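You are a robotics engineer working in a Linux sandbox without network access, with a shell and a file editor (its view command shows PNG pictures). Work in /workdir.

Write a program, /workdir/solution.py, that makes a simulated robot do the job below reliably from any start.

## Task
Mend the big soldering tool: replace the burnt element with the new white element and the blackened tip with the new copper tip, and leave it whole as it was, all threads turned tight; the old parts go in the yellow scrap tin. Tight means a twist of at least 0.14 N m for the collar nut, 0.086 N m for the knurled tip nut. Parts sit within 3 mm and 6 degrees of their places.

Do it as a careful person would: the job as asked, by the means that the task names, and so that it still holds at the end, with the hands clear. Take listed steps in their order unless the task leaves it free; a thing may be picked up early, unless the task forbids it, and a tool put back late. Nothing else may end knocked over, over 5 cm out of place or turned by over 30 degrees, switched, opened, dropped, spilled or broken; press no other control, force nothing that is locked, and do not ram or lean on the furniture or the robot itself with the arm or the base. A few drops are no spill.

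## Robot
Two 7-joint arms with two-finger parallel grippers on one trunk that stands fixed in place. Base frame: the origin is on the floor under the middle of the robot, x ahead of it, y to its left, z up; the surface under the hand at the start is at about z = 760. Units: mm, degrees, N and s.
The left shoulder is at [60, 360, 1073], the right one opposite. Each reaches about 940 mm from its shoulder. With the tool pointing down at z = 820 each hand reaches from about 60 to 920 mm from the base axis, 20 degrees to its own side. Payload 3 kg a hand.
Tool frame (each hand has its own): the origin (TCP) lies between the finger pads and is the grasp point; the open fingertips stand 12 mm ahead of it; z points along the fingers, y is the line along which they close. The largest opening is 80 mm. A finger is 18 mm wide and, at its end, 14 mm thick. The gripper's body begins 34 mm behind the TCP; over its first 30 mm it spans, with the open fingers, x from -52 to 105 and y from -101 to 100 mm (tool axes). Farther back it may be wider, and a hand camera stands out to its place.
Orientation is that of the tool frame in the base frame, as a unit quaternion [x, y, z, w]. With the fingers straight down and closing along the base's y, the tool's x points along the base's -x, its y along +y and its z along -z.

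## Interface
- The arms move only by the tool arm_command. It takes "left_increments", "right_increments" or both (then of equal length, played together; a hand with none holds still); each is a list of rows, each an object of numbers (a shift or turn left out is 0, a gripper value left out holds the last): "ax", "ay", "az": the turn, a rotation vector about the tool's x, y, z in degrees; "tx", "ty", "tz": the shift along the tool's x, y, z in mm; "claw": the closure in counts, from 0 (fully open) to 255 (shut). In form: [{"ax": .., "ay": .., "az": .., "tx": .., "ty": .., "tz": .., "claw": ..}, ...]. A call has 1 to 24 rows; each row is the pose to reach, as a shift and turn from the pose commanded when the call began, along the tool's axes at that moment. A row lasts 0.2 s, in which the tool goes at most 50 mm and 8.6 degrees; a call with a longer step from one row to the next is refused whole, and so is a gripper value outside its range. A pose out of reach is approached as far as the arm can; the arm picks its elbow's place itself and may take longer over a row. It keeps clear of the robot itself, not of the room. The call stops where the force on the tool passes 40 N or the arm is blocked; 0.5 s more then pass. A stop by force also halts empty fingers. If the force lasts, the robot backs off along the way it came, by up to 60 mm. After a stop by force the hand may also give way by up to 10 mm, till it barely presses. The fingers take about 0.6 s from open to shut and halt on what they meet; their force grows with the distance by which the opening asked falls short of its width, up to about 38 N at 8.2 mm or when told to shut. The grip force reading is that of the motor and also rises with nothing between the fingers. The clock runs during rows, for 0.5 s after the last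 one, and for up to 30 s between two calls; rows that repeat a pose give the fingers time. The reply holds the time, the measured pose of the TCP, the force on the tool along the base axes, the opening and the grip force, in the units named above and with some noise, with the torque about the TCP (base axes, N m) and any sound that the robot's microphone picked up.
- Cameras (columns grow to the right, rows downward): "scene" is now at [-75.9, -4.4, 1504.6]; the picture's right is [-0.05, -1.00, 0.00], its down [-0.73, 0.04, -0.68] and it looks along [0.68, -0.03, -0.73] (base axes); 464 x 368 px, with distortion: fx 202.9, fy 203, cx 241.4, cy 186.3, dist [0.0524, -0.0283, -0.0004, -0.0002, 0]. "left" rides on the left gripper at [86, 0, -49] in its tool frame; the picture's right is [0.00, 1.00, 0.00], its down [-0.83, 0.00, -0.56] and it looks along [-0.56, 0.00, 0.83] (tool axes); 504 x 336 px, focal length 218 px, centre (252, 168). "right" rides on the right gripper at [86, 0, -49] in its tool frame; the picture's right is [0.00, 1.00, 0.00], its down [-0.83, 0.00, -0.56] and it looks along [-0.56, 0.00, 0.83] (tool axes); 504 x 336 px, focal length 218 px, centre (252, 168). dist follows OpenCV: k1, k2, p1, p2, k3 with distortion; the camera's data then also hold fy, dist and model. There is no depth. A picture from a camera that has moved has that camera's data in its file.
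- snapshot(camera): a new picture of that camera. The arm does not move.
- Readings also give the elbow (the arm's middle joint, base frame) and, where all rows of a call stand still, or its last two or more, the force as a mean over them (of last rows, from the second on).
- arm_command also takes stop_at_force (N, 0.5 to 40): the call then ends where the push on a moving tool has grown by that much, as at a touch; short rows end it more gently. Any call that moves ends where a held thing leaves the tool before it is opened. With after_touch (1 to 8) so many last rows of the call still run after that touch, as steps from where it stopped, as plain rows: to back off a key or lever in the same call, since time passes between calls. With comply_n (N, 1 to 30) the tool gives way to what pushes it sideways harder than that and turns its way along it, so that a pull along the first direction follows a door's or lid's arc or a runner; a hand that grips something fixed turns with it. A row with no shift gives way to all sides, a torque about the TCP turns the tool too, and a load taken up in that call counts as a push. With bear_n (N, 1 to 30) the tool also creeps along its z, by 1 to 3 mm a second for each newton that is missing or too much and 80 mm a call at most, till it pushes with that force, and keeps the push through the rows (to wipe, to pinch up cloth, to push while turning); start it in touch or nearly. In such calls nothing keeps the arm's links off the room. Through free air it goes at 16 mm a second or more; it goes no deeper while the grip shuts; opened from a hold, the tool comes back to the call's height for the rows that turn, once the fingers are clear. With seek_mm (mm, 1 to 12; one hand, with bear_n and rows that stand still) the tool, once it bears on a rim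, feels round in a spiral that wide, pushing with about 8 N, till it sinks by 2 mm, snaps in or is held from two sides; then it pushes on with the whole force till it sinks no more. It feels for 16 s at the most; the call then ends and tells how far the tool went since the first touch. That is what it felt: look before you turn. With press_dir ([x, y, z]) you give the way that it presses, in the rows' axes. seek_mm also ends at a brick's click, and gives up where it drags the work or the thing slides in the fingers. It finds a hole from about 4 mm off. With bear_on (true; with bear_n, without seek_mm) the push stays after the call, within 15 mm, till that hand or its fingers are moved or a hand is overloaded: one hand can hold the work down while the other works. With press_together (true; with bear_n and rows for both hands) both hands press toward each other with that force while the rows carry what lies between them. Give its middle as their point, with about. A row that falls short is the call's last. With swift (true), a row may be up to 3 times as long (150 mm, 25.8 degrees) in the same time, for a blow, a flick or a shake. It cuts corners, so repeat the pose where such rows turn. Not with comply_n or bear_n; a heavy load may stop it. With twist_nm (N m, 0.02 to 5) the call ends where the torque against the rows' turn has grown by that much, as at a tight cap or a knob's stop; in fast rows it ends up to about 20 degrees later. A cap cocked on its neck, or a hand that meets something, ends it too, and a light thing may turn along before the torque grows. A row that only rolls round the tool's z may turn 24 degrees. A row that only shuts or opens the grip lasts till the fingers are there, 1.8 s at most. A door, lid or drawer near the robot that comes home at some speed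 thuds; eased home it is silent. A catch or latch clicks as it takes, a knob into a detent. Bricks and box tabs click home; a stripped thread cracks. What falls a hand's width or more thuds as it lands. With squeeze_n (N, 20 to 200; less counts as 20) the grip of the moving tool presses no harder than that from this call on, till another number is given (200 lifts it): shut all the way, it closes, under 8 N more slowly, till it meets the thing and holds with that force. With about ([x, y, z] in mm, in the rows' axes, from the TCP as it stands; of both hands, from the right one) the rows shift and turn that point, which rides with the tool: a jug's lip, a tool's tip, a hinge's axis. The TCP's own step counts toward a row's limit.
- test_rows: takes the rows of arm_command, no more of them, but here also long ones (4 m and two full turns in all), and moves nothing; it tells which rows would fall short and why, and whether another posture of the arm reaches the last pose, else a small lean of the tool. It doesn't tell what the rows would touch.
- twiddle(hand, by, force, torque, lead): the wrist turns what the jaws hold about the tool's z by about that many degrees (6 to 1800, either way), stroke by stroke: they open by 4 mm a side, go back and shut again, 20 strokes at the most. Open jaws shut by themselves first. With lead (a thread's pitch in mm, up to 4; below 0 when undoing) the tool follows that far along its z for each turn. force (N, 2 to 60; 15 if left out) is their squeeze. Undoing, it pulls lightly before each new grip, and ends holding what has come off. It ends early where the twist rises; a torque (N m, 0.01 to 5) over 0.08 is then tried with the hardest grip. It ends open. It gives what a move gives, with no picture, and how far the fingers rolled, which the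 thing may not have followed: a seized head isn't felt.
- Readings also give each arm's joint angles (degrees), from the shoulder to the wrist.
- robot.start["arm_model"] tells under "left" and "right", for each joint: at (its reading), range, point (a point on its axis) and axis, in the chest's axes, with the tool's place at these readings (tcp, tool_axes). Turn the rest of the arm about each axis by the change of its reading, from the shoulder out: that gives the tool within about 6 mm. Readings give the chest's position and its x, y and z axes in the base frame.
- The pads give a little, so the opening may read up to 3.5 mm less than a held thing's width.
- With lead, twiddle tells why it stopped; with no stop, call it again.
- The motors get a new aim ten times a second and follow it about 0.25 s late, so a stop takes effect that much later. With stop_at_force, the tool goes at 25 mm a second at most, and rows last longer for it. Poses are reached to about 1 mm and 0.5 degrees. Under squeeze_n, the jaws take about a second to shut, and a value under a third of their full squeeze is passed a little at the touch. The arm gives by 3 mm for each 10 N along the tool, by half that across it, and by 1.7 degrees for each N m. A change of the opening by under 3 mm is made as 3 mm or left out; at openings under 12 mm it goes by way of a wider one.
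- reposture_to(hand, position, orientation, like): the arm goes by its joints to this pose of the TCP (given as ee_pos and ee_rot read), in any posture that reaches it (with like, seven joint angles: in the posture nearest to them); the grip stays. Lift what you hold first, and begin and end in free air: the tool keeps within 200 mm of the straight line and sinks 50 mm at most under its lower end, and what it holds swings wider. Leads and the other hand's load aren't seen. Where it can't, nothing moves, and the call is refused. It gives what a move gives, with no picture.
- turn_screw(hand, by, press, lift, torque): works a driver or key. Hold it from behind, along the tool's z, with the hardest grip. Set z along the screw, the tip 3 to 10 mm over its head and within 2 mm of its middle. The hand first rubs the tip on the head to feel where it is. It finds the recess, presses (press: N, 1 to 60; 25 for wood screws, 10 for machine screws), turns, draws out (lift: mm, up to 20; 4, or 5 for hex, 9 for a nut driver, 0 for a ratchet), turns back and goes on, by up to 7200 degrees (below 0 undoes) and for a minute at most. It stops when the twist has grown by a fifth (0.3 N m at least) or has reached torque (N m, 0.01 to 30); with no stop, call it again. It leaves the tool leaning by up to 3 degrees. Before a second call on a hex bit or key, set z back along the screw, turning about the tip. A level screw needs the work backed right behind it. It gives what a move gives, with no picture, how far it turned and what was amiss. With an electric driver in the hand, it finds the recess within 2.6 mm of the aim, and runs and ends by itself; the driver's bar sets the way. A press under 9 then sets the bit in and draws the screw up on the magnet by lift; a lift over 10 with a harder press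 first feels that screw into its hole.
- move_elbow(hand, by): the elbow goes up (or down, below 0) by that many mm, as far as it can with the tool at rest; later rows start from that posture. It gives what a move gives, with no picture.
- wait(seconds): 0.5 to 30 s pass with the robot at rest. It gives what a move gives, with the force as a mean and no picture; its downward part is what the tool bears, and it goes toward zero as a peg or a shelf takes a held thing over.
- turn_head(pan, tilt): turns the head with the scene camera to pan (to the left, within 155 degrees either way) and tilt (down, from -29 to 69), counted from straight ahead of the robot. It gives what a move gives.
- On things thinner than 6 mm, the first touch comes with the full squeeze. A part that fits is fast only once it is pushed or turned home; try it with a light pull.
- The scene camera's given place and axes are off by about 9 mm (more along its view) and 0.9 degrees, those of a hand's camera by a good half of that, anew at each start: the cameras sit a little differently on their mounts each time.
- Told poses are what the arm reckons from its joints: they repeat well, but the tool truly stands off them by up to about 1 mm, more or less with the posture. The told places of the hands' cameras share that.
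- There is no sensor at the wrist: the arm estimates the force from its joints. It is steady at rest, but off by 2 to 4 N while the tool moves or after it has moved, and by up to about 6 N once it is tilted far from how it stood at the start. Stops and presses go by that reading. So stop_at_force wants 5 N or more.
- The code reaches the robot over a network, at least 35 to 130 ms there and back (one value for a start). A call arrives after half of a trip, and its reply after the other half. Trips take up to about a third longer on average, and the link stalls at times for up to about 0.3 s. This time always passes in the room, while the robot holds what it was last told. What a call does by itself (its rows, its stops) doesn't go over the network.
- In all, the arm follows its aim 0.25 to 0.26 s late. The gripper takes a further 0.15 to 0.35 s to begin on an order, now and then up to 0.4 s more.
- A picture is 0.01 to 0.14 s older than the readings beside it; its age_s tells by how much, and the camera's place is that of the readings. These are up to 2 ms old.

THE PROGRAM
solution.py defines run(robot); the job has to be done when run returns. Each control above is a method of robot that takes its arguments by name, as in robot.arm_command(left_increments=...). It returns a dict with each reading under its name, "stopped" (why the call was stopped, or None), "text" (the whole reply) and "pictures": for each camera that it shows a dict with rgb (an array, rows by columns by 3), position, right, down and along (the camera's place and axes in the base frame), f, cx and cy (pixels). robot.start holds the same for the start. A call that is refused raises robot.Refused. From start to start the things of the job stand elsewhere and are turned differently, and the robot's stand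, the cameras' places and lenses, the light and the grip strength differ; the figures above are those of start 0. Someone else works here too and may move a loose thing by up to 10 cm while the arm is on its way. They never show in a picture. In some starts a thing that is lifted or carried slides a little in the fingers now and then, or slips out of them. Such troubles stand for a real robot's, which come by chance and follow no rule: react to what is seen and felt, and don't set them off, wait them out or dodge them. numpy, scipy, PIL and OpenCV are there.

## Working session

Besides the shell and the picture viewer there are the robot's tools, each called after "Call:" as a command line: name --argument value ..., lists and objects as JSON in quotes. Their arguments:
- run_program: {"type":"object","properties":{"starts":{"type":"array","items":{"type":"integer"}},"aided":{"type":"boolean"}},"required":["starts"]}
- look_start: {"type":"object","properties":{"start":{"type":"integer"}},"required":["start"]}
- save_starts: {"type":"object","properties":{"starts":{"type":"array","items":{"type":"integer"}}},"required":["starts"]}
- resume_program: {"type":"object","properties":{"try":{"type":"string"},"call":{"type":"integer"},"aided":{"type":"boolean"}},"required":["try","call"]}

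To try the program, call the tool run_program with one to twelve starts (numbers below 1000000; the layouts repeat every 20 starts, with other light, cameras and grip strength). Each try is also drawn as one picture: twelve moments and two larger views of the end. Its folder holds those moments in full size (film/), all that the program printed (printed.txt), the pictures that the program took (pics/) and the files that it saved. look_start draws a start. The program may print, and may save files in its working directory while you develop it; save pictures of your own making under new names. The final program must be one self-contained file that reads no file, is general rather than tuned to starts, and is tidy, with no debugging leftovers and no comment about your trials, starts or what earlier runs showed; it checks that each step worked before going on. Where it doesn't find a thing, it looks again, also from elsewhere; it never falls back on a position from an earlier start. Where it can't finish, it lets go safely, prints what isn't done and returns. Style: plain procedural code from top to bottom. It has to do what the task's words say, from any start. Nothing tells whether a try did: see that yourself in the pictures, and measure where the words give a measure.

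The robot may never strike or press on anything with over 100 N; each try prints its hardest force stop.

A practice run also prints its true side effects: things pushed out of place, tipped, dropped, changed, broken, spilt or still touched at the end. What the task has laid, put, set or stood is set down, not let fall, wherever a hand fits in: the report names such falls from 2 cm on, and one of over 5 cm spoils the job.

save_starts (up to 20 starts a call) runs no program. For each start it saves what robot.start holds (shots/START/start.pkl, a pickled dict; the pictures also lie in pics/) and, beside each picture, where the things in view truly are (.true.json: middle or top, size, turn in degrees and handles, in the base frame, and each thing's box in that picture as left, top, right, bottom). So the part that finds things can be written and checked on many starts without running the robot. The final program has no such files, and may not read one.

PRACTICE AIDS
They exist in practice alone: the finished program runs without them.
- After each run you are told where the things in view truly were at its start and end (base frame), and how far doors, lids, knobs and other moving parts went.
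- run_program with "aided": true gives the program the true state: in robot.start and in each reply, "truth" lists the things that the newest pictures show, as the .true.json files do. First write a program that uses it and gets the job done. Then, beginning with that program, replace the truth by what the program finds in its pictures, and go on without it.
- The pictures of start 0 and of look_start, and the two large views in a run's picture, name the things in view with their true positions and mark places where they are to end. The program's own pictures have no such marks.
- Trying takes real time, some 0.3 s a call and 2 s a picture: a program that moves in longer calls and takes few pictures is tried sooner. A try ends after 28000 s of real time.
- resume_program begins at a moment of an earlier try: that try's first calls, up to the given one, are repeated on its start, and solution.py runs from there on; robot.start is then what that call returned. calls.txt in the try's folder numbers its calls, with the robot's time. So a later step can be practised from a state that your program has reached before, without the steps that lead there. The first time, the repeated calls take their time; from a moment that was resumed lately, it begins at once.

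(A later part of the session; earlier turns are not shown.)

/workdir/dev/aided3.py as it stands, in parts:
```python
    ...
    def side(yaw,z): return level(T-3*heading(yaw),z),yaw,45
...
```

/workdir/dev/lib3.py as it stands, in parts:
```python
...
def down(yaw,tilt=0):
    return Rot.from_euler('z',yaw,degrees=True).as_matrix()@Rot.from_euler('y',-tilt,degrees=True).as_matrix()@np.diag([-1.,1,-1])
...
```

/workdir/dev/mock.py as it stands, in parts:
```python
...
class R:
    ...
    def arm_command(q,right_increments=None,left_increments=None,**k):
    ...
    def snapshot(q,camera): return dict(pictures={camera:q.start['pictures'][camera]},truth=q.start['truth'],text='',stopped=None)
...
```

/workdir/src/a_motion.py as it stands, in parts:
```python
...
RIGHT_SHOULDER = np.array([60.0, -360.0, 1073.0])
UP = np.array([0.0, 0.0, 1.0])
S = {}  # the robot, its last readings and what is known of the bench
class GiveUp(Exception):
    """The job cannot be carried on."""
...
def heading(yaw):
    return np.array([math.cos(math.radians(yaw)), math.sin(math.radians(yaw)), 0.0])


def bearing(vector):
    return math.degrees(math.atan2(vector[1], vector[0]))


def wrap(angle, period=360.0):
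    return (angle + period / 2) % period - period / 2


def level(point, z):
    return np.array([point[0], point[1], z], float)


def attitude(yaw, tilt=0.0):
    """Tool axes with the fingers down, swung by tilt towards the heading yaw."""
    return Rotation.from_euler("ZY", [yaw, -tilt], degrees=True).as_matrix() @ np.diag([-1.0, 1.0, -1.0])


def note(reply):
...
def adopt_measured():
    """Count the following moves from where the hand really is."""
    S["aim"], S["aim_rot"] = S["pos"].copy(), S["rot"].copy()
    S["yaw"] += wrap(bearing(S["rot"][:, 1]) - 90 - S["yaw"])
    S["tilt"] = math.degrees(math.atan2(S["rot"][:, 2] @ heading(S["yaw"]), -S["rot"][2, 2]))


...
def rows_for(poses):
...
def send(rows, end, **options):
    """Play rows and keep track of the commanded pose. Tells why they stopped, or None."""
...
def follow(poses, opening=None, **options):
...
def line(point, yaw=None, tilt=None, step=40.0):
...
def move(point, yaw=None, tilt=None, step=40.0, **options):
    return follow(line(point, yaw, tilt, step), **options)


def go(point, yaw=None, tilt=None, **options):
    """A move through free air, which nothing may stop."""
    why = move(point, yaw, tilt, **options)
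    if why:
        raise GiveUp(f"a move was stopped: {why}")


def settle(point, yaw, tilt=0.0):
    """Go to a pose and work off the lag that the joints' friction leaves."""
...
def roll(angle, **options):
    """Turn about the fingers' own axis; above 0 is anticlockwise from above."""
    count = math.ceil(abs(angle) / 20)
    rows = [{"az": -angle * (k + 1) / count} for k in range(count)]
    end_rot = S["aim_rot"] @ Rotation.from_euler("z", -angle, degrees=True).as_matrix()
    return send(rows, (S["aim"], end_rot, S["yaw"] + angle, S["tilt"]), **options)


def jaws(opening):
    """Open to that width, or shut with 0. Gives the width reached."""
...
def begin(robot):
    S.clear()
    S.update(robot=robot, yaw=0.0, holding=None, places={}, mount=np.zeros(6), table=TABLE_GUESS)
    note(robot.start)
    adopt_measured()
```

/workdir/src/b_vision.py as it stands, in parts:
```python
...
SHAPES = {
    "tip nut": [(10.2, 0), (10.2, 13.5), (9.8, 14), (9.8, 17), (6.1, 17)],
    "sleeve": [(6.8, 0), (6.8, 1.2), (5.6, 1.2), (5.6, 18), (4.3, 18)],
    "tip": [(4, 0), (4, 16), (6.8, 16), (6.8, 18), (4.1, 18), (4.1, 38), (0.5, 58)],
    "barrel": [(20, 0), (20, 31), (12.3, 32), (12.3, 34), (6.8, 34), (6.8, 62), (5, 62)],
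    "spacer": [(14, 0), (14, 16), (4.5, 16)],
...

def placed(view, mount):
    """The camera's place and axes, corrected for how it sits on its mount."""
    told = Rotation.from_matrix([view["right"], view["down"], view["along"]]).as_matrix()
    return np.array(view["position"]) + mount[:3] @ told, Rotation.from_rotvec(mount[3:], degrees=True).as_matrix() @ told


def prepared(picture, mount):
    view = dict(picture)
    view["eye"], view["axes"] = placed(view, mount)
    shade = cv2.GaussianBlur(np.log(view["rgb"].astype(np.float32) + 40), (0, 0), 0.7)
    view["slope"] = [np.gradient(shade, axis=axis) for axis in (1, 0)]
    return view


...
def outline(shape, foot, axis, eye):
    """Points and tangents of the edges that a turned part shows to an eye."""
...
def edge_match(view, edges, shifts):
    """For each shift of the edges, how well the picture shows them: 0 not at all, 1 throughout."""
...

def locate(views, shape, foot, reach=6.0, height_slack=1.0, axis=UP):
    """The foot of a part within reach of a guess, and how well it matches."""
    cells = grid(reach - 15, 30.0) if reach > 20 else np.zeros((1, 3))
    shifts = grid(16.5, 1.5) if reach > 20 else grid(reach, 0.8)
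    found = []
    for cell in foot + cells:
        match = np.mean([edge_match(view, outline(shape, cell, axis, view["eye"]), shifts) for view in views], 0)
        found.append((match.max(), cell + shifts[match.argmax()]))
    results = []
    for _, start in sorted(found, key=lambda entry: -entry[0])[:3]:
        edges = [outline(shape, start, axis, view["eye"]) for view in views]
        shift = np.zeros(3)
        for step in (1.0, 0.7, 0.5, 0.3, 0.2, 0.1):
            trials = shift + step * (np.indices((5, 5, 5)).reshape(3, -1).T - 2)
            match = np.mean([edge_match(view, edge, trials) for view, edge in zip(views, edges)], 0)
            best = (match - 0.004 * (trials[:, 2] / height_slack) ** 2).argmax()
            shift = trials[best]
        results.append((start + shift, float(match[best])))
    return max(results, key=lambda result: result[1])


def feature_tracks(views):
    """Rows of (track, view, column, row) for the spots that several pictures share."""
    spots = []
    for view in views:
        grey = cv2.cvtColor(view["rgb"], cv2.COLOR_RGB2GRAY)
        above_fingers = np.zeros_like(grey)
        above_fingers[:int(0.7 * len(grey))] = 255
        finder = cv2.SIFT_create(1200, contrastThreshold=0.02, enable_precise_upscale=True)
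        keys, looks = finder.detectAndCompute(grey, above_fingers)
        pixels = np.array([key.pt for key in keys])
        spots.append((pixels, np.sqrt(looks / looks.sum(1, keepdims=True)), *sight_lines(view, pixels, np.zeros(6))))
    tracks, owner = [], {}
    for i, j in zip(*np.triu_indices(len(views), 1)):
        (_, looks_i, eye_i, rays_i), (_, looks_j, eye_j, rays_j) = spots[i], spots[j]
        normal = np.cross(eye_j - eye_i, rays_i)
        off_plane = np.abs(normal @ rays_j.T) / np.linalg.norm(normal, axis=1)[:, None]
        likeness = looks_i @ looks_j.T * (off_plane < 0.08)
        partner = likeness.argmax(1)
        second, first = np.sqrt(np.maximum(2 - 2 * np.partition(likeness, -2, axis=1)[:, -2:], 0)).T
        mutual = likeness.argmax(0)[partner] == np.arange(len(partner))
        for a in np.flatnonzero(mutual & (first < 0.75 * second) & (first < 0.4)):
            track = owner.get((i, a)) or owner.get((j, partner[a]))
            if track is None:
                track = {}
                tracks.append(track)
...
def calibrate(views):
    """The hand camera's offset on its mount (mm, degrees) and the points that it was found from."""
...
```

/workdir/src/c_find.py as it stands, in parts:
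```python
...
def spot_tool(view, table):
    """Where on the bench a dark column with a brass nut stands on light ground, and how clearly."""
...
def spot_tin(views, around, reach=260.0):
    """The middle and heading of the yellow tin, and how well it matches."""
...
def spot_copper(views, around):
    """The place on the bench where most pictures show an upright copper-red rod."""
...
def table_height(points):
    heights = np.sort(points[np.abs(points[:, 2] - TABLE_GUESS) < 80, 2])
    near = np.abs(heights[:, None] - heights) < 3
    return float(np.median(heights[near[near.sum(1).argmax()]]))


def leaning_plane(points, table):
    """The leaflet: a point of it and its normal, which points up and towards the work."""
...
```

```bash
cd /workdir
cat > src/d_job.py <<'E'


# ---------------------------------------------------------------- the bench

# grip: TCP over the foot; width: of the part there; seat: its foot over the bench when built in;
# lead: how far it slides on or in; pull: the most that lifting it may take.
PARTS = {
    "tip nut": dict(shape="tip nut", grip=20.6, width=20.0, seat=172.0, lead=48, pull=9),
    "sleeve": dict(shape="sleeve", grip=16.0, width=11.0, seat=180.0, lead=40, pull=15),
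    "old tip": dict(shape="tip", grip=36.0, width=8.0, seat=162.0, lead=16, pull=30),
    "barrel": dict(shape="barrel", grip=58.0, width=13.3, seat=116.0, lead=65, pull=12),
    "spacer": dict(shape="spacer", grip=23.5, width=27.4, seat=100.0, lead=56, pull=30),
    "old element": dict(shape="element", grip=55.0, width=8.0, seat=90.0, lead=10, pull=38),
    "new element": dict(shape="element", grip=55.0, width=8.0, seat=90.0, lead=10, pull=38),
    "new tip": dict(shape="tip", grip=36.0, width=8.0, seat=162.0, lead=16, pull=30),
}
TRAVEL = 260.0  # TCP over the bench at which every carried part clears the tool
RACK_HEIGHT = 18.0
COLLAR_FOOT = 91.0
NUT_FOOT = 168.0
SURE_MATCH = 0.22
# Spots beside the stand for the parts that go back: towards the leaflet, away from the rack.
SPOTS = [(-60, 130), (-25, 110), (45, 140), (-85, 70), (-15, 165), (-65, 175), (30, 185), (-90, 105)]


def above(point, height):
    return level(point, S["table"] + height)


def on_tool(height):
    return above(S["axis"], height)


def photo(camera="right"):
    picture = S["robot"].snapshot(camera=camera)["pictures"][camera]
    dbg_snap(picture, camera)  #DBG
    return prepared(picture, S["mount"] if camera == "right" else np.zeros(6))


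def look(point, yaw, tilt=0.0, **options):
    """A picture from that pose, taken at rest."""
    poses = line(point, yaw, tilt)
    why = follow(poses + poses[-1:] * 2, **options)
    if why:
        raise GiveUp(f"a move was stopped: {why}")
    return photo()


def visible_shape(name):
    """The outline of a standing part, less what the rack hides."""
    shape = SHAPES[PARTS[name]["shape"]]
    if name.startswith("new"):
        return [(radius, max(height, RACK_HEIGHT - 2)) for radius, height in shape[1:]]
    return shape


def clearance(point, yaw, tilt=0.0, opening=30.0, apart_from=None):
    """The least gap between the hand at that pose and what stands on the bench."""
    body = [(x, y, z) for z in (-34, -64, -100) for x in (-32, 0, 32) for y in range(-100, 101, 10)]
    body += [(x, y, z) for z in (-34, -64) for x in (-52, 50, 70, 90, 105) for y in (-30, 0, 30)]
    body += [(x, side * (opening / 2 + out), z) for x in (-9, 9) for side in (-1, 1)
             for out, z in ((0, 12), (14, 12), (18, -10), (35, -30))]
    body = point + np.array(body) @ attitude(yaw, tilt).T
    height = body[:, 2] - S["table"]
    posts = [(S["axis"], 22, 220), (S["axis"], 50, 35)]
    for name, foot in S["places"].items():
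        if name != apart_from:
            posts.append((foot, *np.max(SHAPES[PARTS[name]["shape"]], axis=0)))
    gaps = [np.maximum(np.linalg.norm((body - foot)[:, :2], axis=1) - radius, height - top) for foot, radius, top in posts]
    gaps.append(S["leaflet"] + np.minimum(height * S["lean"], 55) - (body - S["axis"]) @ heading(S["ahead"]))
    return float(np.min(gaps))


def wrist_can(yaw):
    return -90 <= yaw - S["radial"] <= 180


def free_yaw(point, opening, name):
    """The turn of the hand that leaves most room for gripping at a point."""
    yaws = [S["usual yaw"] + turn for turn in range(-180, 181, 15) if wrist_can(S["usual yaw"] + turn)]
    yaw = max(yaws, key=lambda y: min(clearance(point, y, 0, opening, name), 12) - 0.03 * abs(y - S["usual yaw"]))
    if clearance(point, yaw, 0, opening, name) < 2:
        raise GiveUp(f"there is no room for the hand at the {name}")
    return yaw


def rise():
    """Straight up to travel height, fingers down."""
    go(above(S["aim"], max(TRAVEL, S["aim"][2] - S["table"])))
    go(S["aim"], S["yaw"], 0)


# ---------------------------------------------------------------- finding the things

def park_left_arm():
    reply = S["reply"]
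    way = np.array([400.0, 400.0, 1200.0]) - reply["left_ee_pos"]
    way = Rotation.from_quat(reply["left_ee_rot"]).inv().apply(way)
    count = min(24, math.ceil(np.linalg.norm(way) / 40))
    rows = [dict(zip(("tx", "ty", "tz"), map(float, way * (k + 1) / count))) for k in range(count)]
    note(S["robot"].arm_command(left_increments=rows))


def find_tool_roughly():
    for pan in (None, 0, -30, 30):
        if pan is not None:
            go(level(S["aim"] + [-40, -60, 0], 1200))
            note(S["robot"].turn_head(pan=pan, tilt=45))
        foot, clarity = spot_tool(photo("scene"), S["table"])
        if clarity > 0.5:
            return foot
    raise GiveUp("the soldering tool is not to be seen")


def survey():
    """Find the tool, calibrate the hand camera over it, and find what lies around."""
    park_left_arm()
    middle = find_tool_roughly()
    S["radial"] = radial = bearing(middle - RIGHT_SHOULDER)
    go(above(middle, 360), radial - 60, 0, opening=80)
    aside = 60 * heading(radial + 30)
    poses = [(0, 350, -60, 0), (1, 300, -60, 0), (-1, 300, -60, 0), (0, 295, -60, 20), (0, 295, -60, -20)]
    poses += [(0, 285, turn, 0) for turn in (-85, -30, 30, 90, 150)]
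    views = [look(above(middle + step * aside, height), radial + turn, tilt) for step, height, turn, tilt in poses]
    S["mount"], points = calibrate(views)
    views = [prepared(view, S["mount"]) for view in views]
    points = points[np.linalg.norm((points - middle)[:, :2], axis=1) < 420]
    S["table"] = table_height(points)

    foot, match = locate(views[-5:], SHAPES["tool"], above(middle, COLLAR_FOOT), 75)
    if match < SURE_MATCH:
        raise GiveUp("the hand camera does not find the soldering tool")
    S["axis"] = foot
    S["radial"] = radial = bearing(foot - RIGHT_SHOULDER)
    close = look_round_tool(242)
    S["axis"], match = locate(close, SHAPES["tool"], foot, 3)
    S["nut height"] = height_of(close, NUT_ON_TOOL, on_tool(NUT_FOOT))[0]

    spot, normal, count = leaning_plane(points, S["table"])
    S["ahead"] = bearing(-normal)
    S["leaflet"] = (spot - on_tool(0)) @ normal / (heading(S["ahead"]) @ normal)
    S["lean"] = normal[2] / np.linalg.norm(normal[:2])
    S["places"]["new tip"] = spot_copper(views, on_tool(0))
    S["places"]["new element"], element_match = locate(views, visible_shape("new element"), S["places"]["new tip"], 60,
                                                       avoid=[S["places"]["new tip"]])
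    S["rack side"] = np.sign((S["places"]["new tip"] - S["axis"]) @ heading(S["ahead"] + 90))
    S["usual yaw"] = S["ahead"] + 35 * S["rack side"]
    S["tin"], _, tin_match = spot_tin(views, on_tool(0))
    log("SURVEY", S["mount"], "table %.1f" % S["table"], "axis", S["axis"], "%.2f" % match, "nut", S["nut height"], "ahead %.1f leaflet %.1f" % (S["ahead"], S["leaflet"]), count, S["places"], "%.2f" % element_match, S["tin"], "%.2f" % tin_match, len(points))  #DBG


def look_round_tool(height):
    go(on_tool(TRAVEL), S["yaw"], 0)
    return [look(on_tool(height), S["radial"] + turn) for turn in (160, 70, -20)]


def search(name, around):
    """Look over the bench from above for a standing part that is not where it was."""
    rise()
    others = [foot for other, foot in S["places"].items() if other != name] + [S["axis"]]
    for centre, reach in ((around, 75), (around, 150), (S["axis"], 270)):
        views = [look(above(centre, TRAVEL), S["radial"] + turn) for turn in (-60, 30, 120)]
        foot, match = locate(views, visible_shape(name), above(centre, 0), reach, avoid=others)
        log("SEARCH", name, foot, "%.2f" % match)  #DBG
        if match > SURE_MATCH:
            return foot
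    raise GiveUp(f"the {name} is not to be found standing on the bench")


def find_again(name, opening):
    """Measure from close by where a part stands. The hand ends over it, turned for the grip."""
    part, shape, foot = PARTS[name], visible_shape(name), S["places"][name]
    for _ in range(4):
        yaw = free_yaw(foot + part["grip"] * UP, opening, name)
        rise()
        go(above(foot, TRAVEL), yaw, 0, opening=opening)
        seen, match = locate([look(above(foot, 150), yaw)], shape, foot, 8)
        log("HIGH", name, seen - foot, "%.2f" % match)  #DBG
        if match > SURE_MATCH - 0.04:
            point = seen + (shape[-1][1] + 36) * UP
            turns = [turn for turn in (60, -60, 45, -45, 30, -30, 15, -15) if wrist_can(yaw + turn) and min(
                clearance(point, yaw + turn * share, 0, opening, name) for share in (0.25, 0.5, 0.75, 1)) > 10]
            go(point, yaw, 0)
            views = [look(point, yaw + turn) for turn in turns[:1] + [0]]
            seen, match = locate(views, shape, seen, 4)
            log("CLOSE", name, seen, seen - foot, "%.2f" % match, turns[:1], dbg_true(name, seen))  #DBG
            if match > SURE_MATCH:
                S["places"][name] = seen
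                return seen, yaw
        foot = search(name, foot)
    raise GiveUp(f"the {name} is not to be found")


# ---------------------------------------------------------------- handling parts

def hand_for(foot, yaw):
    """Where the TCP must be for the held part to stand at foot."""
    return foot - attitude(yaw) @ S["held foot"]


def held_foot():
    return S["pos"] + S["rot"] @ S["held foot"]


def take(name):
    """Grip a part and lift it to travel height. False if it is held fast."""
    part = PARTS[name]
    opening = part["width"] + 16
    if name in S["places"]:
        foot, yaw = find_again(name, opening)
    else:
        foot, yaw = on_tool(part["seat"]), S["usual yaw"]
        if np.linalg.norm((S["aim"] - foot)[:2]) > 5:
            rise()
        go(level(foot, max(S["aim"][2], foot[2] + part["grip"] + 30)), opening=opening)
        go(S["aim"], yaw, 0)
    point = foot + part["grip"] * UP
    settle(point + 22 * UP, yaw)
    blocked = move(point, yaw, 0, step=5, stop_at_force=8)
    if blocked or abs(jaws(0) - part["width"]) > 2.2:
        log("MISSED", name, blocked, S["width"])  #DBG
        jaws(opening)
        S["places"].setdefault(name, on_tool(0))
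        raise Dropped
    S["holding"] = name
    S["held foot"] = S["rot"].T @ (foot - S["pos"]) * [1, 0, 1]
    dbg_held("grip")  #DBG
    start = S["aim"]
    if move(start + 6 * UP, step=1, stop_at_force=part["pull"]) or move(start + 40 * UP, step=4, stop_at_force=part["pull"]):
        go(start)
        jaws(opening)
        return False
    go(above(start, TRAVEL), step=25)
    S["places"].pop(name, None)
    return True


def check_hold():
    """See how the part really sits in the fingers."""
    name = S["holding"]
    shape = HANGING_BARREL if name == "barrel" else SHAPES[PARTS[name]["shape"]]
    view = look(S["aim"], S["yaw"])
    seen, match = locate([view], shape, held_foot(), 4, height_slack=3)
    log("HOLD", name, S["rot"].T @ (seen - held_foot()), "%.2f" % match)  #DBG
    dbg_held("look")  #DBG
    return view


def lower(foot, yaw, lead):
    """Bring the held part down by touch. Gives how far it stopped above foot."""
    point = hand_for(foot, yaw)
    go(level(point, S["aim"][2]), yaw, 0)
    go(point + (lead + 20) * UP)
    adopt_measured()
    settle(point + (lead + 8) * UP, yaw)
    if not move(point + 3 * UP, step=1.25, stop_at_force=6):
        move(point - 6 * UP, step=1, stop_at_force=5)
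    dbg_held("down %.1f" % (S["pos"][2] - point[2]))  #DBG
    return S["pos"][2] - point[2]


def release():
    jaws(S["width"] + 16)


def park(name):
    """Stand the held part on a free spot beside the stand."""
    for forward, aside in SPOTS[len(S["parked"]):] + SPOTS[:len(S["parked"])]:
        foot = on_tool(0) + forward * heading(S["ahead"]) - aside * S["rack side"] * heading(S["ahead"] + 90)
        if min(np.linalg.norm((foot - other)[:2]) for other in S["places"].values()) < 36:
            continue
        yaw = free_yaw(foot + PARTS[name]["grip"] * UP, S["width"] + 16, name)
        go(above(foot, TRAVEL), yaw, 0)
        tin, _, match = spot_tin([check_hold()], foot, 130)
        if match > 0.4 and np.linalg.norm(tin - foot) < 110:
            continue
        if abs(lower(foot, yaw, 26 if name == "barrel" else 0)) < 4.5:
            S["places"][name] = above(held_foot(), 0)
            S["parked"].append(name)
            release()
            rise()
            return
        rise()
    raise GiveUp(f"there is no free spot for the {name}")


def build_in(name):
    """Put the held part in its place on the tool."""
    part = PARTS[name]
    yaw = S["usual yaw"]
    foot = on_tool(part["seat"])
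    go(on_tool(TRAVEL), yaw, 0)
    for nudge in (0, 1.5, -1.5, 3, -3):
        check_hold()
        high = lower(foot + nudge * heading(yaw), yaw, part["lead"])
        for _ in range(2):
            if high > 3:
                log("CAUGHT", name, "%.1f" % high)  #DBG
                send([{}, {}], (S["aim"], S["aim_rot"], yaw, 0), bear_n=8, seek_mm=3)
                adopt_measured()
                if held_foot()[2] - foot[2] > high - 1.5:
                    break
                move(level(S["aim"], hand_for(foot, yaw)[2] - 6), step=1, stop_at_force=5)
                high = held_foot()[2] - foot[2]
        if high <= 3:
            break
        rise()
    else:
        raise GiveUp(f"the {name} does not go into its place")
    if name == "new element":
        move(S["aim"] - 10 * UP, step=0.6, stop_at_force=26)
        dbg_held("pushed")  #DBG
        go(S["aim"] + 5 * UP, step=2)
    release()
    view = look(on_tool(part["seat"] + SHAPES[part["shape"]][-1][1] + 45), yaw)
    log("BUILT", name, height_of([view], SHAPES[part["shape"]], foot), dbg_true(name, foot))  #DBG


def tin_approach(tin, tin_yaw, length):
    """A leaning pose of the hand from which a rod tips over along the tin, and that the arm can take."""
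    choices = []
    for turn in (0, 10, -10, 20, -20, 30, -30):
        for yaw in tin_yaw + turn + 180 * np.arange(-2, 3):
            for tilt in (-30, -20):
                point = tin + 4 * UP - 25 * heading(yaw) - length * attitude(yaw, tilt)[:, 2]
                gap = clearance(point, yaw, tilt)
                if wrist_can(yaw) and gap > 6:
                    choices.append((min(gap, 25) - 0.2 * abs(turn) - 0.5 * (tilt + 30), point, yaw, tilt))
    for _, point, yaw, tilt in sorted(choices, key=lambda choice: -choice[0]):
        route = [(above(point, TRAVEL), (S["yaw"] + yaw) / 2, 0), (above(point, TRAVEL), yaw, 0),
                 (above(point, 130), yaw, tilt), (point, yaw, tilt)]
        if "fall short" not in S["robot"].test_rows(right_increments=rows_for(route))["text"]:
            return point, yaw, tilt
    raise GiveUp("the scrap tin cannot be reached")


def find_tin():
    rise()
    for centre, turns, reach in ((S["tin"], (0,), 130), (S["axis"], (-60, 30, 120), 300)):
        views = [look(above(centre, TRAVEL), S["usual yaw"] + turn if len(turns) == 1 else S["radial"] + turn) for turn in turns]
        tin, yaw, match = spot_tin(views, above(centre, 0), reach)
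        log("TIN", tin, yaw, "%.2f" % match)  #DBG
        if match > 0.45:
            S["tin"] = tin
            return tin, yaw, views[0]
    raise GiveUp("the scrap tin is not to be seen")


def scrap(name):
    """Lay the held rod into the tin."""
    for _ in range(4):
        tin, tin_yaw, _ = find_tin()
        point, yaw, tilt = tin_approach(tin, tin_yaw, S["held foot"][2])
        go(above(point, TRAVEL), yaw, 0)
        view = look(above(point, 130), yaw, tilt)
        seen, seen_yaw, match = spot_tin([view], tin, 130)
        log("TIN2", seen - tin, seen_yaw, "%.2f" % match, yaw, tilt)  #DBG
        if match > 0.45 and np.linalg.norm(seen - tin) < 14 and abs(wrap(seen_yaw - tin_yaw, 180)) < 15:
            point = point + seen - tin
            if not move(point + 12 * UP, step=5, stop_at_force=6):
                move(point - 8 * UP, step=1, stop_at_force=5)
            log("TIN3", S["pos"] - point, spot_tin([photo()], seen, 130), seen)  #DBG
            if S["pos"][2] - point[2] < 14:
                break
        go(above(S["aim"], 130))
        go(above(S["aim"], TRAVEL), yaw, 0)
    else:
        raise GiveUp("the way into the scrap tin is blocked")
    jaws(30)
    go(S["aim"] - 20 * S["aim_rot"][:, 2] + 30 * UP)
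    view = look(above(point, 130), yaw, tilt)
    go(above(point, TRAVEL), yaw, 0)


def transfer(name, deliver, loosen=None):
    """Take a part and deliver it; after a slip, find it and begin again."""
    for _ in range(7):
        try:
            if take(name):
                deliver(name)
                return
        except Dropped:
            if S["holding"]:
                log("DROPPED", name, S["pos"], dbg_true(name, S["pos"]))  #DBG
                S["holding"] = None
                adopt_measured()
                if np.linalg.norm((S["pos"] - S["axis"])[:2]) > 12:
                    S["places"][name] = above(S["pos"] + S["rot"] @ S["held foot"], 0)
            rise()
        if loosen and name not in S["places"]:
            loosen()
    raise GiveUp(f"the {name} could not be moved")


# ---------------------------------------------------------------- the threads

def turn_nut(way, presses, height):
    """Half turns of the tip nut, way 1 undoing; pressing on it keeps the barrel from spinning along."""
    yaw = S["radial"] + 70 - 90 * way
    if np.linalg.norm((S["aim"] - S["axis"])[:2]) > 5:
        rise()
    go(on_tool(max(S["aim"][2] - S["table"], 215)), opening=32)
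    go(S["aim"], yaw, 0)
    for press in presses:
        settle(on_tool(height + PARTS["tip nut"]["grip"]), yaw)
        if abs(jaws(0) - PARTS["tip nut"]["width"]) > 2.2:
            raise GiveUp("the tip nut is not on the tool")
        roll(180 * way, bear_n=press)
        jaws(32)
        height = min(max(height + 0.5 * way, NUT_FOOT), PARTS["tip nut"]["seat"])
        go(above(S["aim"], height + PARTS["tip nut"]["grip"] + 1))
        roll(-180 * way)


def at_collar(yaw, lift):
    return on_tool(COLLAR_FOOT + 27 + lift) - 3 * heading(yaw), yaw, 45.0


def collar_sector():
    """The headings between which the leaning hand swings clear of rack and leaflet."""
    low = S["radial"] + 58
    return low, min(low + 90, S["ahead"] + 205)


def swing(begin_yaw, end_yaw, begin_lift, end_lift, **options):
    count = max(1, math.ceil(abs(end_yaw - begin_yaw) / 7))
    shares = np.arange(1, count + 1) / count
    return follow([at_collar(begin_yaw + (end_yaw - begin_yaw) * k, begin_lift + (end_lift - begin_lift) * k)
                   for k in shares], **options)


def collar_height(yaw):
    """Look at the collar from the side. Gives its foot's height over the bench."""
    point, _, tilt = at_collar(yaw, 0)
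    view = look(point - 70 * attitude(yaw, tilt)[:, 2], yaw, tilt, opening=58)
    height, match = height_of([view], COLLAR_ON_TOOL, on_tool(COLLAR_FOOT), 12)
    log("COLLAR", "%.1f %.2f" % (height - S["table"], match), dbg_true("collar", on_tool(COLLAR_FOOT)))  #DBG
    return height - S["table"]


def enter_collar(yaw):
    """Come at the collar from the side. Gives its height."""
    point, _, tilt = at_collar(yaw, 0)
    rise()
    go(on_tool(TRAVEL + 10), yaw, 0)
    go(above(point - 70 * attitude(yaw, tilt)[:, 2], TRAVEL - 10), yaw, tilt, opening=58)
    return collar_height(yaw)


def close_in(yaw, lift):
    point, _, tilt = at_collar(yaw, lift)
    go(point - 20 * attitude(yaw, tilt)[:, 2])
    adopt_measured()
    go(point, yaw, tilt, step=5, stop_at_force=12)


def grip_collar():
    if abs(jaws(0) - 39) > 3:
        raise GiveUp("the collar nut is not between the fingers")


def back_off_collar():
    jaws(58)
    go(S["aim"] - 70 * S["aim_rot"][:, 2])


def leave_collar():
    go(above(S["aim"], TRAVEL - 10))
    go(on_tool(TRAVEL + 10), S["yaw"], 0)


def undo_collar():
    """Unscrew the collar until a light pull lifts it."""
    low, high = collar_sector()
    height = enter_collar(low)
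    S.setdefault("collar height", height)
    lift = min(max(height - S["collar height"], 0), COLLAR_TRAVEL)
    close_in(low, lift)
    turned = 0
    while True:
        grip_collar()
        turned += high - low
        raised = min(COLLAR_TRAVEL, lift + (high - low) / 180)
        swing(low, high, lift, raised)
        lift = raised
        if lift >= COLLAR_TRAVEL:
            if not move(S["aim"] + 4 * UP, step=1, stop_at_force=8):
                move(S["aim"] - 4 * UP, step=1, stop_at_force=6)
                break
            move(*at_collar(high, lift))
        if turned > 2600:
            raise GiveUp("the collar nut does not come free")
        jaws(54)
        swing(high, low, lift, lift)
    log("UNDONE", turned)  #DBG
    back_off_collar()
    leave_collar()


def tighten_collar():
    """Screw the collar down until it resists two grips in a row, and see that it is as low as it was."""
    low, high = collar_sector()
    height = enter_collar(high)
    for _ in range(3):
        lift = min(max(height - S["collar height"], 0), COLLAR_TRAVEL)
        to_go, resisted = 180 * lift + 360, 0
        close_in(high, lift)
        while to_go > 0 and resisted < 2:
            grip_collar()
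            lowered = max(0, lift - (high - low) / 180)
            resisted = resisted + 1 if swing(high, low, lift, lowered, twist_nm=0.6) else 0
            to_go -= high - S["yaw"]
            lift = max(0, lift - (high - S["yaw"]) / 180)
            log("TIGHTEN", to_go, resisted, S["reply"]["right_moment"], dbg_true("collar", on_tool(COLLAR_FOOT)))  #DBG
            jaws(54)
            swing(S["yaw"], high, lift, lift)
        back_off_collar()
        height = collar_height(high)
        if height < S["collar height"] + 1.2:
            leave_collar()
            return
    raise GiveUp("the collar nut does not go down its thread")


def tighten_nut():
    """Screw the tip nut down, tighten it against the pressed barrel, and see that it is as low as it was."""
    strokes, height = 10, PARTS["tip nut"]["seat"]
    for _ in range(3):
        turn_nut(-1, [8] * strokes + [20, 20], height)
        seen, match = height_of(look_round_tool(242), NUT_ON_TOOL, on_tool(NUT_FOOT))
        log("NUT", "%.1f %.2f" % (seen - S["nut height"], match), dbg_true("tip nut", on_tool(NUT_FOOT)))  #DBG
        if seen < S["nut height"] + 1.0:
            return
        strokes, height = math.ceil(2 * (seen - S["nut height"])) + 1, NUT_FOOT + seen - S["nut height"]
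    raise GiveUp("the tip nut does not go down its thread")


# ---------------------------------------------------------------- the job

def remove_nut():
    turn_nut(1, [25] + [10] * 8, NUT_FOOT)
    transfer("tip nut", park, lambda: turn_nut(1, [30, 15, 10], NUT_FOOT + 2))


def let_go():
    """Set down what the hand holds and take the hand clear."""
    try:
        if S["holding"]:
            rise()
            park(S["holding"])
        if S["tilt"] > 30:
            back_off_collar()
        elif S["width"] < 60:
            release()
        rise()
    except (GiveUp, Dropped, S["robot"].Refused) as trouble:
        print(f"The hand could not be cleared: {trouble}")


def run(robot):
    begin(robot)
    steps = [
        ("find the tool and the parts", survey),
        ("take off the tip nut", remove_nut),
        ("take off the sleeve", lambda: transfer("sleeve", park)),
        ("scrap the blackened tip", lambda: transfer("old tip", scrap)),
        ("undo the collar nut", undo_collar),
        ("lift off barrel, shield and collar", lambda: transfer("barrel", park, undo_collar)),
        ("take off the spacer", lambda: transfer("spacer", park)),
        ("scrap the burnt element", lambda: transfer("old element", scrap)),
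        ("fit the white element", lambda: transfer("new element", build_in)),
        ("put back the spacer", lambda: transfer("spacer", build_in)),
        ("put back barrel, shield and collar", lambda: transfer("barrel", build_in)),
        ("tighten the collar nut", tighten_collar),
        ("fit the copper tip", lambda: transfer("new tip", build_in)),
        ("put back the sleeve", lambda: transfer("sleeve", build_in)),
        ("put back the tip nut", lambda: transfer("tip nut", build_in)),
        ("tighten the tip nut", tighten_nut),
    ]
    for done, (title, step) in enumerate(steps):
        log("STEP", title)  #DBG
        try:
            step()
        except (GiveUp, robot.Refused) as trouble:
            log("GIVEUP", trouble)  #DBG
            let_go()
            print(f"Stopped because {trouble}. Not done: " + "; ".join(title for title, _ in steps[done:]) + ".")
            return
    go(on_tool(TRAVEL + 80))
    print("The soldering tool is mended and the old parts are in the scrap tin.")
E
python3 - <<'E'
p='/workdir/src/b_vision.py'; s=open(p).read()
s=s.replace('''def placed(view''','''HANGING_BARREL = [(20, -25), (20, 6), (12.3, 7), (12.3, 34), (6.8, 34), (6.8, 62), (5, 62)]
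COLLAR_ON_TOOL = [(20, 0), (20, 31), (12.3, 32)]
NUT_ON_TOOL = [(10.2, 0), (10.2, 13.5), (9.8, 14), (9.8, 17), (5.8, 17)]


def placed(view''').replace('}\n\n\nHANGING','}\nHANGING')
s=s.replace('height_slack=1.0, axis=UP):','height_slack=1.0, axis=UP, avoid=()):')
s=s.replace('''        found.append((match.max()''','''        for place in avoid:
            match[np.linalg.norm((cell + shifts - place)[:, :2], axis=1) < 12] = -1
        found.append((match.max()''')
s=s.replace('''def feature_tracks''','''def height_of(views, shape, foot, reach=6.0):
    """The height of the foot of a part that stands on a known axis, and how well it matches."""
    shifts = np.arange(-reach, reach, 0.1)[:, None] * UP
    match = np.mean([edge_match(view, outline(shape, foot, UP, view["eye"]), shifts) for view in views], 0)
    return foot[2] + shifts[match.argmax(), 2], float(match.max())


def feature_tracks''')
s=s.replace('/ np.linalg.norm(normal, axis=1)[:, None]\n        likeness','/ (np.linalg.norm(normal, axis=1)[:, None] + 1e-9)\n        likeness')
open(p,'w').write(s)
p='/workdir/src/a_motion.py'; s=open(p).read()
s=s.replace('places={}, ','places={}, parked=[], ')
open(p,'w').write(s)
p='/workdir/src/d_job.py'; s=open(p).read()
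s=s.replace('NUT_FOOT = 168.0\n','COLLAR_TRAVEL = 7.0  # from tight to free\nNUT_FOOT = 168.0\n')
open(p,'w').write(s)
E
cat > src/z_debug.py <<'E'

np.set_printoptions(precision=1, suppress=True, linewidth=250)
import sys as _sys, time as _time, pickle as _pickle
_LOG = open('log.txt', 'w'); _D = {'n': 0}; _T = {}; _PK = open('views.pk', 'wb')
_NM = {'tip nut':'knurled tip nut','sleeve':'tip sleeve','old tip':'blackened tip','barrel':'steel barrel','spacer':'ceramic spacer','old element':'burnt element','new element':'white element','new tip':'copper tip','collar':'collar nut'}
def log(*a): print('  #', *a, file=_LOG, flush=True)
def _out(*a): print(*a, file=_LOG, flush=True)
def dbg_truth(r):
    t = r.get('truth', []); t = t['things'] if isinstance(t, dict) else t; o = []
    for x in t:
        n = x['name']
        if 'size' in x and 'centre' in x and 'dispenser' not in n:
            _T[n] = dict(x, n=_D['n'])
            s = '%s:%d,%d,%d-%d/%d/%d' % (n.split()[-1] if 'element' not in n and n[-3:] not in ('tip','nut') else n.split()[0], *x['centre'][:2], *x['foot_top_z'], x['yaw'], x['tilt'])
            if _D.get(n) != s: o.append(s)
            _D[n] = s
    if o: _out('      T', ' '.join(o))
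def dbg_true(name, foot):
    x = _T.get(_NM[name])
    if not x: return ''
    return 'true%s %s yaw %d tilt %d' % ('' if x['n'] == _D['n'] else '(old)', np.r_[x['centre'][:2], x['foot_top_z'][0]] - foot, x['yaw'], x['tilt'])
def dbg_held(tag):
    x = _T.get(_NM[S['holding']])
    if not x: return log('HELD', S['holding'], tag, S['held foot'])
    log('HELD', S['holding'], tag, S['held foot'], 'true-est' + ('' if x['n'] == _D['n'] else '(old)'), S['rot'].T @ (np.r_[x['centre'][:2], x['foot_top_z'][0]] - held_foot()), 'tilt', x['tilt'])
def _who():
    fr = _sys._getframe(2); names = []
    while fr and len(names) < 3:
        if fr.f_code.co_name not in ('send', 'follow', 'move', 'go', '<listcomp>', '<lambda>', 'photo'): names.append(fr.f_code.co_name)
        if fr.f_code.co_name == 'run': break
        fr = fr.f_back
    return '<'.join(names)
def dbg_move(rows, options):
    r = S['reply']; _D['n'] += 1
    f = lambda v: ','.join('%g' % round(x, 2) for x in v)
    _out(_D['n'], _who(), 'p', f(S['pos']), 'y%.0f t%.0f' % (S['yaw'], S['tilt']), 'e', f(np.round(S['pos'] - S['aim'], 1)), 'er', f(np.round(Rotation.from_matrix(S['rot'] @ S['aim_rot'].T).as_rotvec(degrees=True), 1)),
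        'F', f(r['right_ft_force']), 'M', f(r['right_moment']), 'w', S['width'], 'g', r['right_finger_force'], *['%s=%s' % kv for kv in options.items()])
    for l in r['text'].split('\n'):
        if not l.startswith(('t:', 'left_', 'right_', 'chest', 'head', 'pictures', 'left joints', 'right joints', 'truth', 'stops so far')): _out('     |', l[:110])
    dbg_truth(r)
def dbg_snap(reply, cam):
    _D['n'] += 1; who = _who(); _out(_D['n'], 'snap', cam, who); dbg_truth(reply)
    p = dict(reply['pictures'][cam]); p['png'] = cv2.imencode('.png', p.pop('rgb'))[1]
    _pickle.dump(dict(p, n=_D['n'], cam=cam, who=who, S={k: v for k, v in S.items() if k not in ('robot', 'reply')}, truth=dict(_T)), _PK); _PK.flush()
E
python3 - <<'E'
p='/workdir/src/d_job.py'; s=open(p).read()
s=s.replace('''    picture = S["robot"].snapshot(camera=camera)["pictures"][camera]
    dbg_snap(picture, camera)  #DBG
    return prepared(picture, ''','''    reply = S["robot"].snapshot(camera=camera)
    dbg_snap(reply, camera)  #DBG
    return prepared(reply["pictures"][camera], ''')
open(p,'w').write(s)
E
cat > dev/build.sh <<'E'
#!/bin/bash
cd /workdir
if [ "$1" = final ]; then cat src/[a-y]_*.py | grep -v '#DBG' > solution.py; else cat src/[a-y]_*.py src/z_debug.py > solution.py; fi
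python3 -m py_compile solution.py && rm -rf __pycache__ && wc -l solution.py
E
chmod +x dev/build.sh; dev/build.sh; python3 -m pyflakes solution.py 2>&1 | head
```

```text
1066 solution.py
python3.13: No module named pyflakes
```

Call:
run_program --starts '[21,22]' --aided true

```text
start 21: the program ran to its end; ended at 1105 s after 755 calls; force stops 0; side effects: none; picture: runs/024_start21/film.png
truly, at the start (base frame, mm): steel barrel middle [495.0, -71.0, 907.0], turned -135.0 degrees; vented heat shield middle [495.0, -71.0, 894.0], turned -135.0 degrees; copper tip middle [615.0, 7.0, 790.0], turned 45.0 degrees; tip sleeve middle [495.0, -71.0, 949.0], turned -135.0 degrees; white element middle [587.0, -21.0, 793.0], turned 45.0 degrees; collar nut middle [495.0, -71.0, 867.0], turned -135.0 degrees; knurled tip nut middle [495.0, -71.0, 936.0], turned -135.0 degrees; blackened tip middle [495.0, -71.0, 951.0], turned -135.0 degrees; scrap top [547.0, 71.0, 764.0], turned -7.0 degrees; soldering tool leaflet middle [620.0, -234.0, 888.0], turned -135.0 degrees; dispenser hot tap lever middle [909.0, 59.0, 1021.0], turned to -0.0 degrees (shut 0.0, open 25.0); dispenser cold tap lever middle [832.0, -19.0, 1021.0], turned to -0.0 degrees (shut 0.0, open 25.0); black plant pot middle [905.0, -413.0, 1055.0], turned 50.0 degrees
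truly, at the end (base frame, mm): steel barrel middle [495.0, -70.0, 907.0], turned -101.0 degrees; vented heat shield middle [495.0, -71.0, 894.0], turned -94.0 degrees; copper tip middle [495.0, -70.0, 951.0], turned 52.0 degrees; tip sleeve middle [495.0, -70.0, 949.0], turned -104.0 degrees; white element middle [495.0, -70.0, 883.0], turned -51.0 degrees; collar nut middle [495.0, -71.0, 867.0], turned -110.0 degrees; knurled tip nut middle [495.0, -70.0, 936.0], turned 50.0 degrees; burnt element middle [532.0, 69.0, 770.0], turned -109.0 degrees; blackened tip middle [538.0, 85.0, 769.0], turned 58.0 degrees; scrap top [547.0, 71.0, 764.0], turned -7.0 degrees; soldering tool leaflet middle [620.0, -234.0, 888.0], turned -135.0 degrees; dispenser cold tap lever middle [832.0, -19.0, 1021.0], turned to -0.0 degrees (shut 0.0, open 25.0); yellow scrap tin middle [547.0, 71.0, 771.0], turned -7.0 degrees; dispenser hot tap lever middle [909.0, 59.0, 1021.0], turned to -0.0 degrees (shut 0.0, open 25.0)
truly, parts that move: dispenser hot tap lever turns from 0 (shut) to 25 (open) degrees: -0 at the start, -0 to -0 on the way, -0 at the end; dispenser cold tap lever turns from 0 (shut) to 25 (open) degrees: -0 at the start, -0 to -0 on the way, -0 at the end
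The soldering tool is mended and the old parts are in the scrap tin.

start 22: the program ran to its end; ended at 1155 s after 740 calls; force stops 0; side effects: none; picture: runs/024_start22/film.png
truly, at the start (base frame, mm): steel barrel middle [450.0, -50.0, 907.0], turned -90.0 degrees; vented heat shield middle [450.0, -50.0, 894.0], turned -90.0 degrees; copper tip middle [480.0, 90.0, 790.0], turned 90.0 degrees; tip sleeve middle [450.0, -50.0, 949.0], turned -90.0 degrees; white element middle [480.0, 50.0, 793.0], turned 90.0 degrees; collar nut middle [450.0, -50.0, 867.0], turned -90.0 degrees; knurled tip nut middle [450.0, -50.0, 936.0], turned -90.0 degrees; blackened tip middle [450.0, -50.0, 951.0], turned -90.0 degrees; scrap top [409.0, 143.0, 764.0], turned -96.0 degrees; dispenser cold tap lever middle [651.0, 225.0, 1021.0], turned to -0.0 degrees (shut 0.0, open 25.0); dispenser hot tap lever middle [651.0, 335.0, 1021.0], turned to -0.0 degrees (shut 0.0, open 25.0); white water dispenser middle [768.0, 280.0, 1056.0], turned 90.0 degrees; soldering tool leaflet middle [654.0, -77.0, 888.0], turned -90.0 degrees; yellow scrap tin middle [409.0, 143.0, 771.0], turned -96.0 degrees
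truly, at the end (base frame, mm): steel barrel middle [450.0, -49.0, 907.0], turned -54.0 degrees; vented heat shield middle [450.0, -50.0, 894.0], turned -41.0 degrees; copper tip middle [450.0, -49.0, 951.0], turned 110.0 degrees; tip sleeve middle [451.0, -49.0, 949.0], turned -54.0 degrees; white element middle [370.0, -64.0, 766.0], turned -63.0 degrees; collar nut middle [450.0, -50.0, 867.0], turned -13.0 degrees; knurled tip nut middle [450.0, -49.0, 936.0], turned 93.0 degrees; burnt element middle [408.0, 162.0, 770.0], turned -5.0 degrees; blackened tip middle [427.0, 152.0, 769.0], turned -175.0 degrees; scrap top [409.0, 143.0, 764.0], turned -96.0 degrees; dispenser hot tap lever middle [651.0, 335.0, 1021.0], turned to -0.0 degrees (shut 0.0, open 25.0); soldering tool leaflet middle [654.0, -77.0, 888.0], turned -90.0 degrees; dispenser cold tap lever middle [651.0, 225.0, 1021.0], turned to -0.0 degrees (shut 0.0, open 25.0); yellow scrap tin middle [409.0, 143.0, 771.0], turned -96.0 degrees; white water dispenser middle [768.0, 280.0, 1056.0], turned 90.0 degrees
truly, parts that move: dispenser cold tap lever turns from 0 (shut) to 25 (open) degrees: -0 at the start, -0 to -0 on the way, -0 at the end; dispenser hot tap lever turns from 0 (shut) to 25 (open) degrees: -0 at the start, -0 to -0 on the way, -0 at the end
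The soldering tool is mended and the old parts are in the scrap tin.
```

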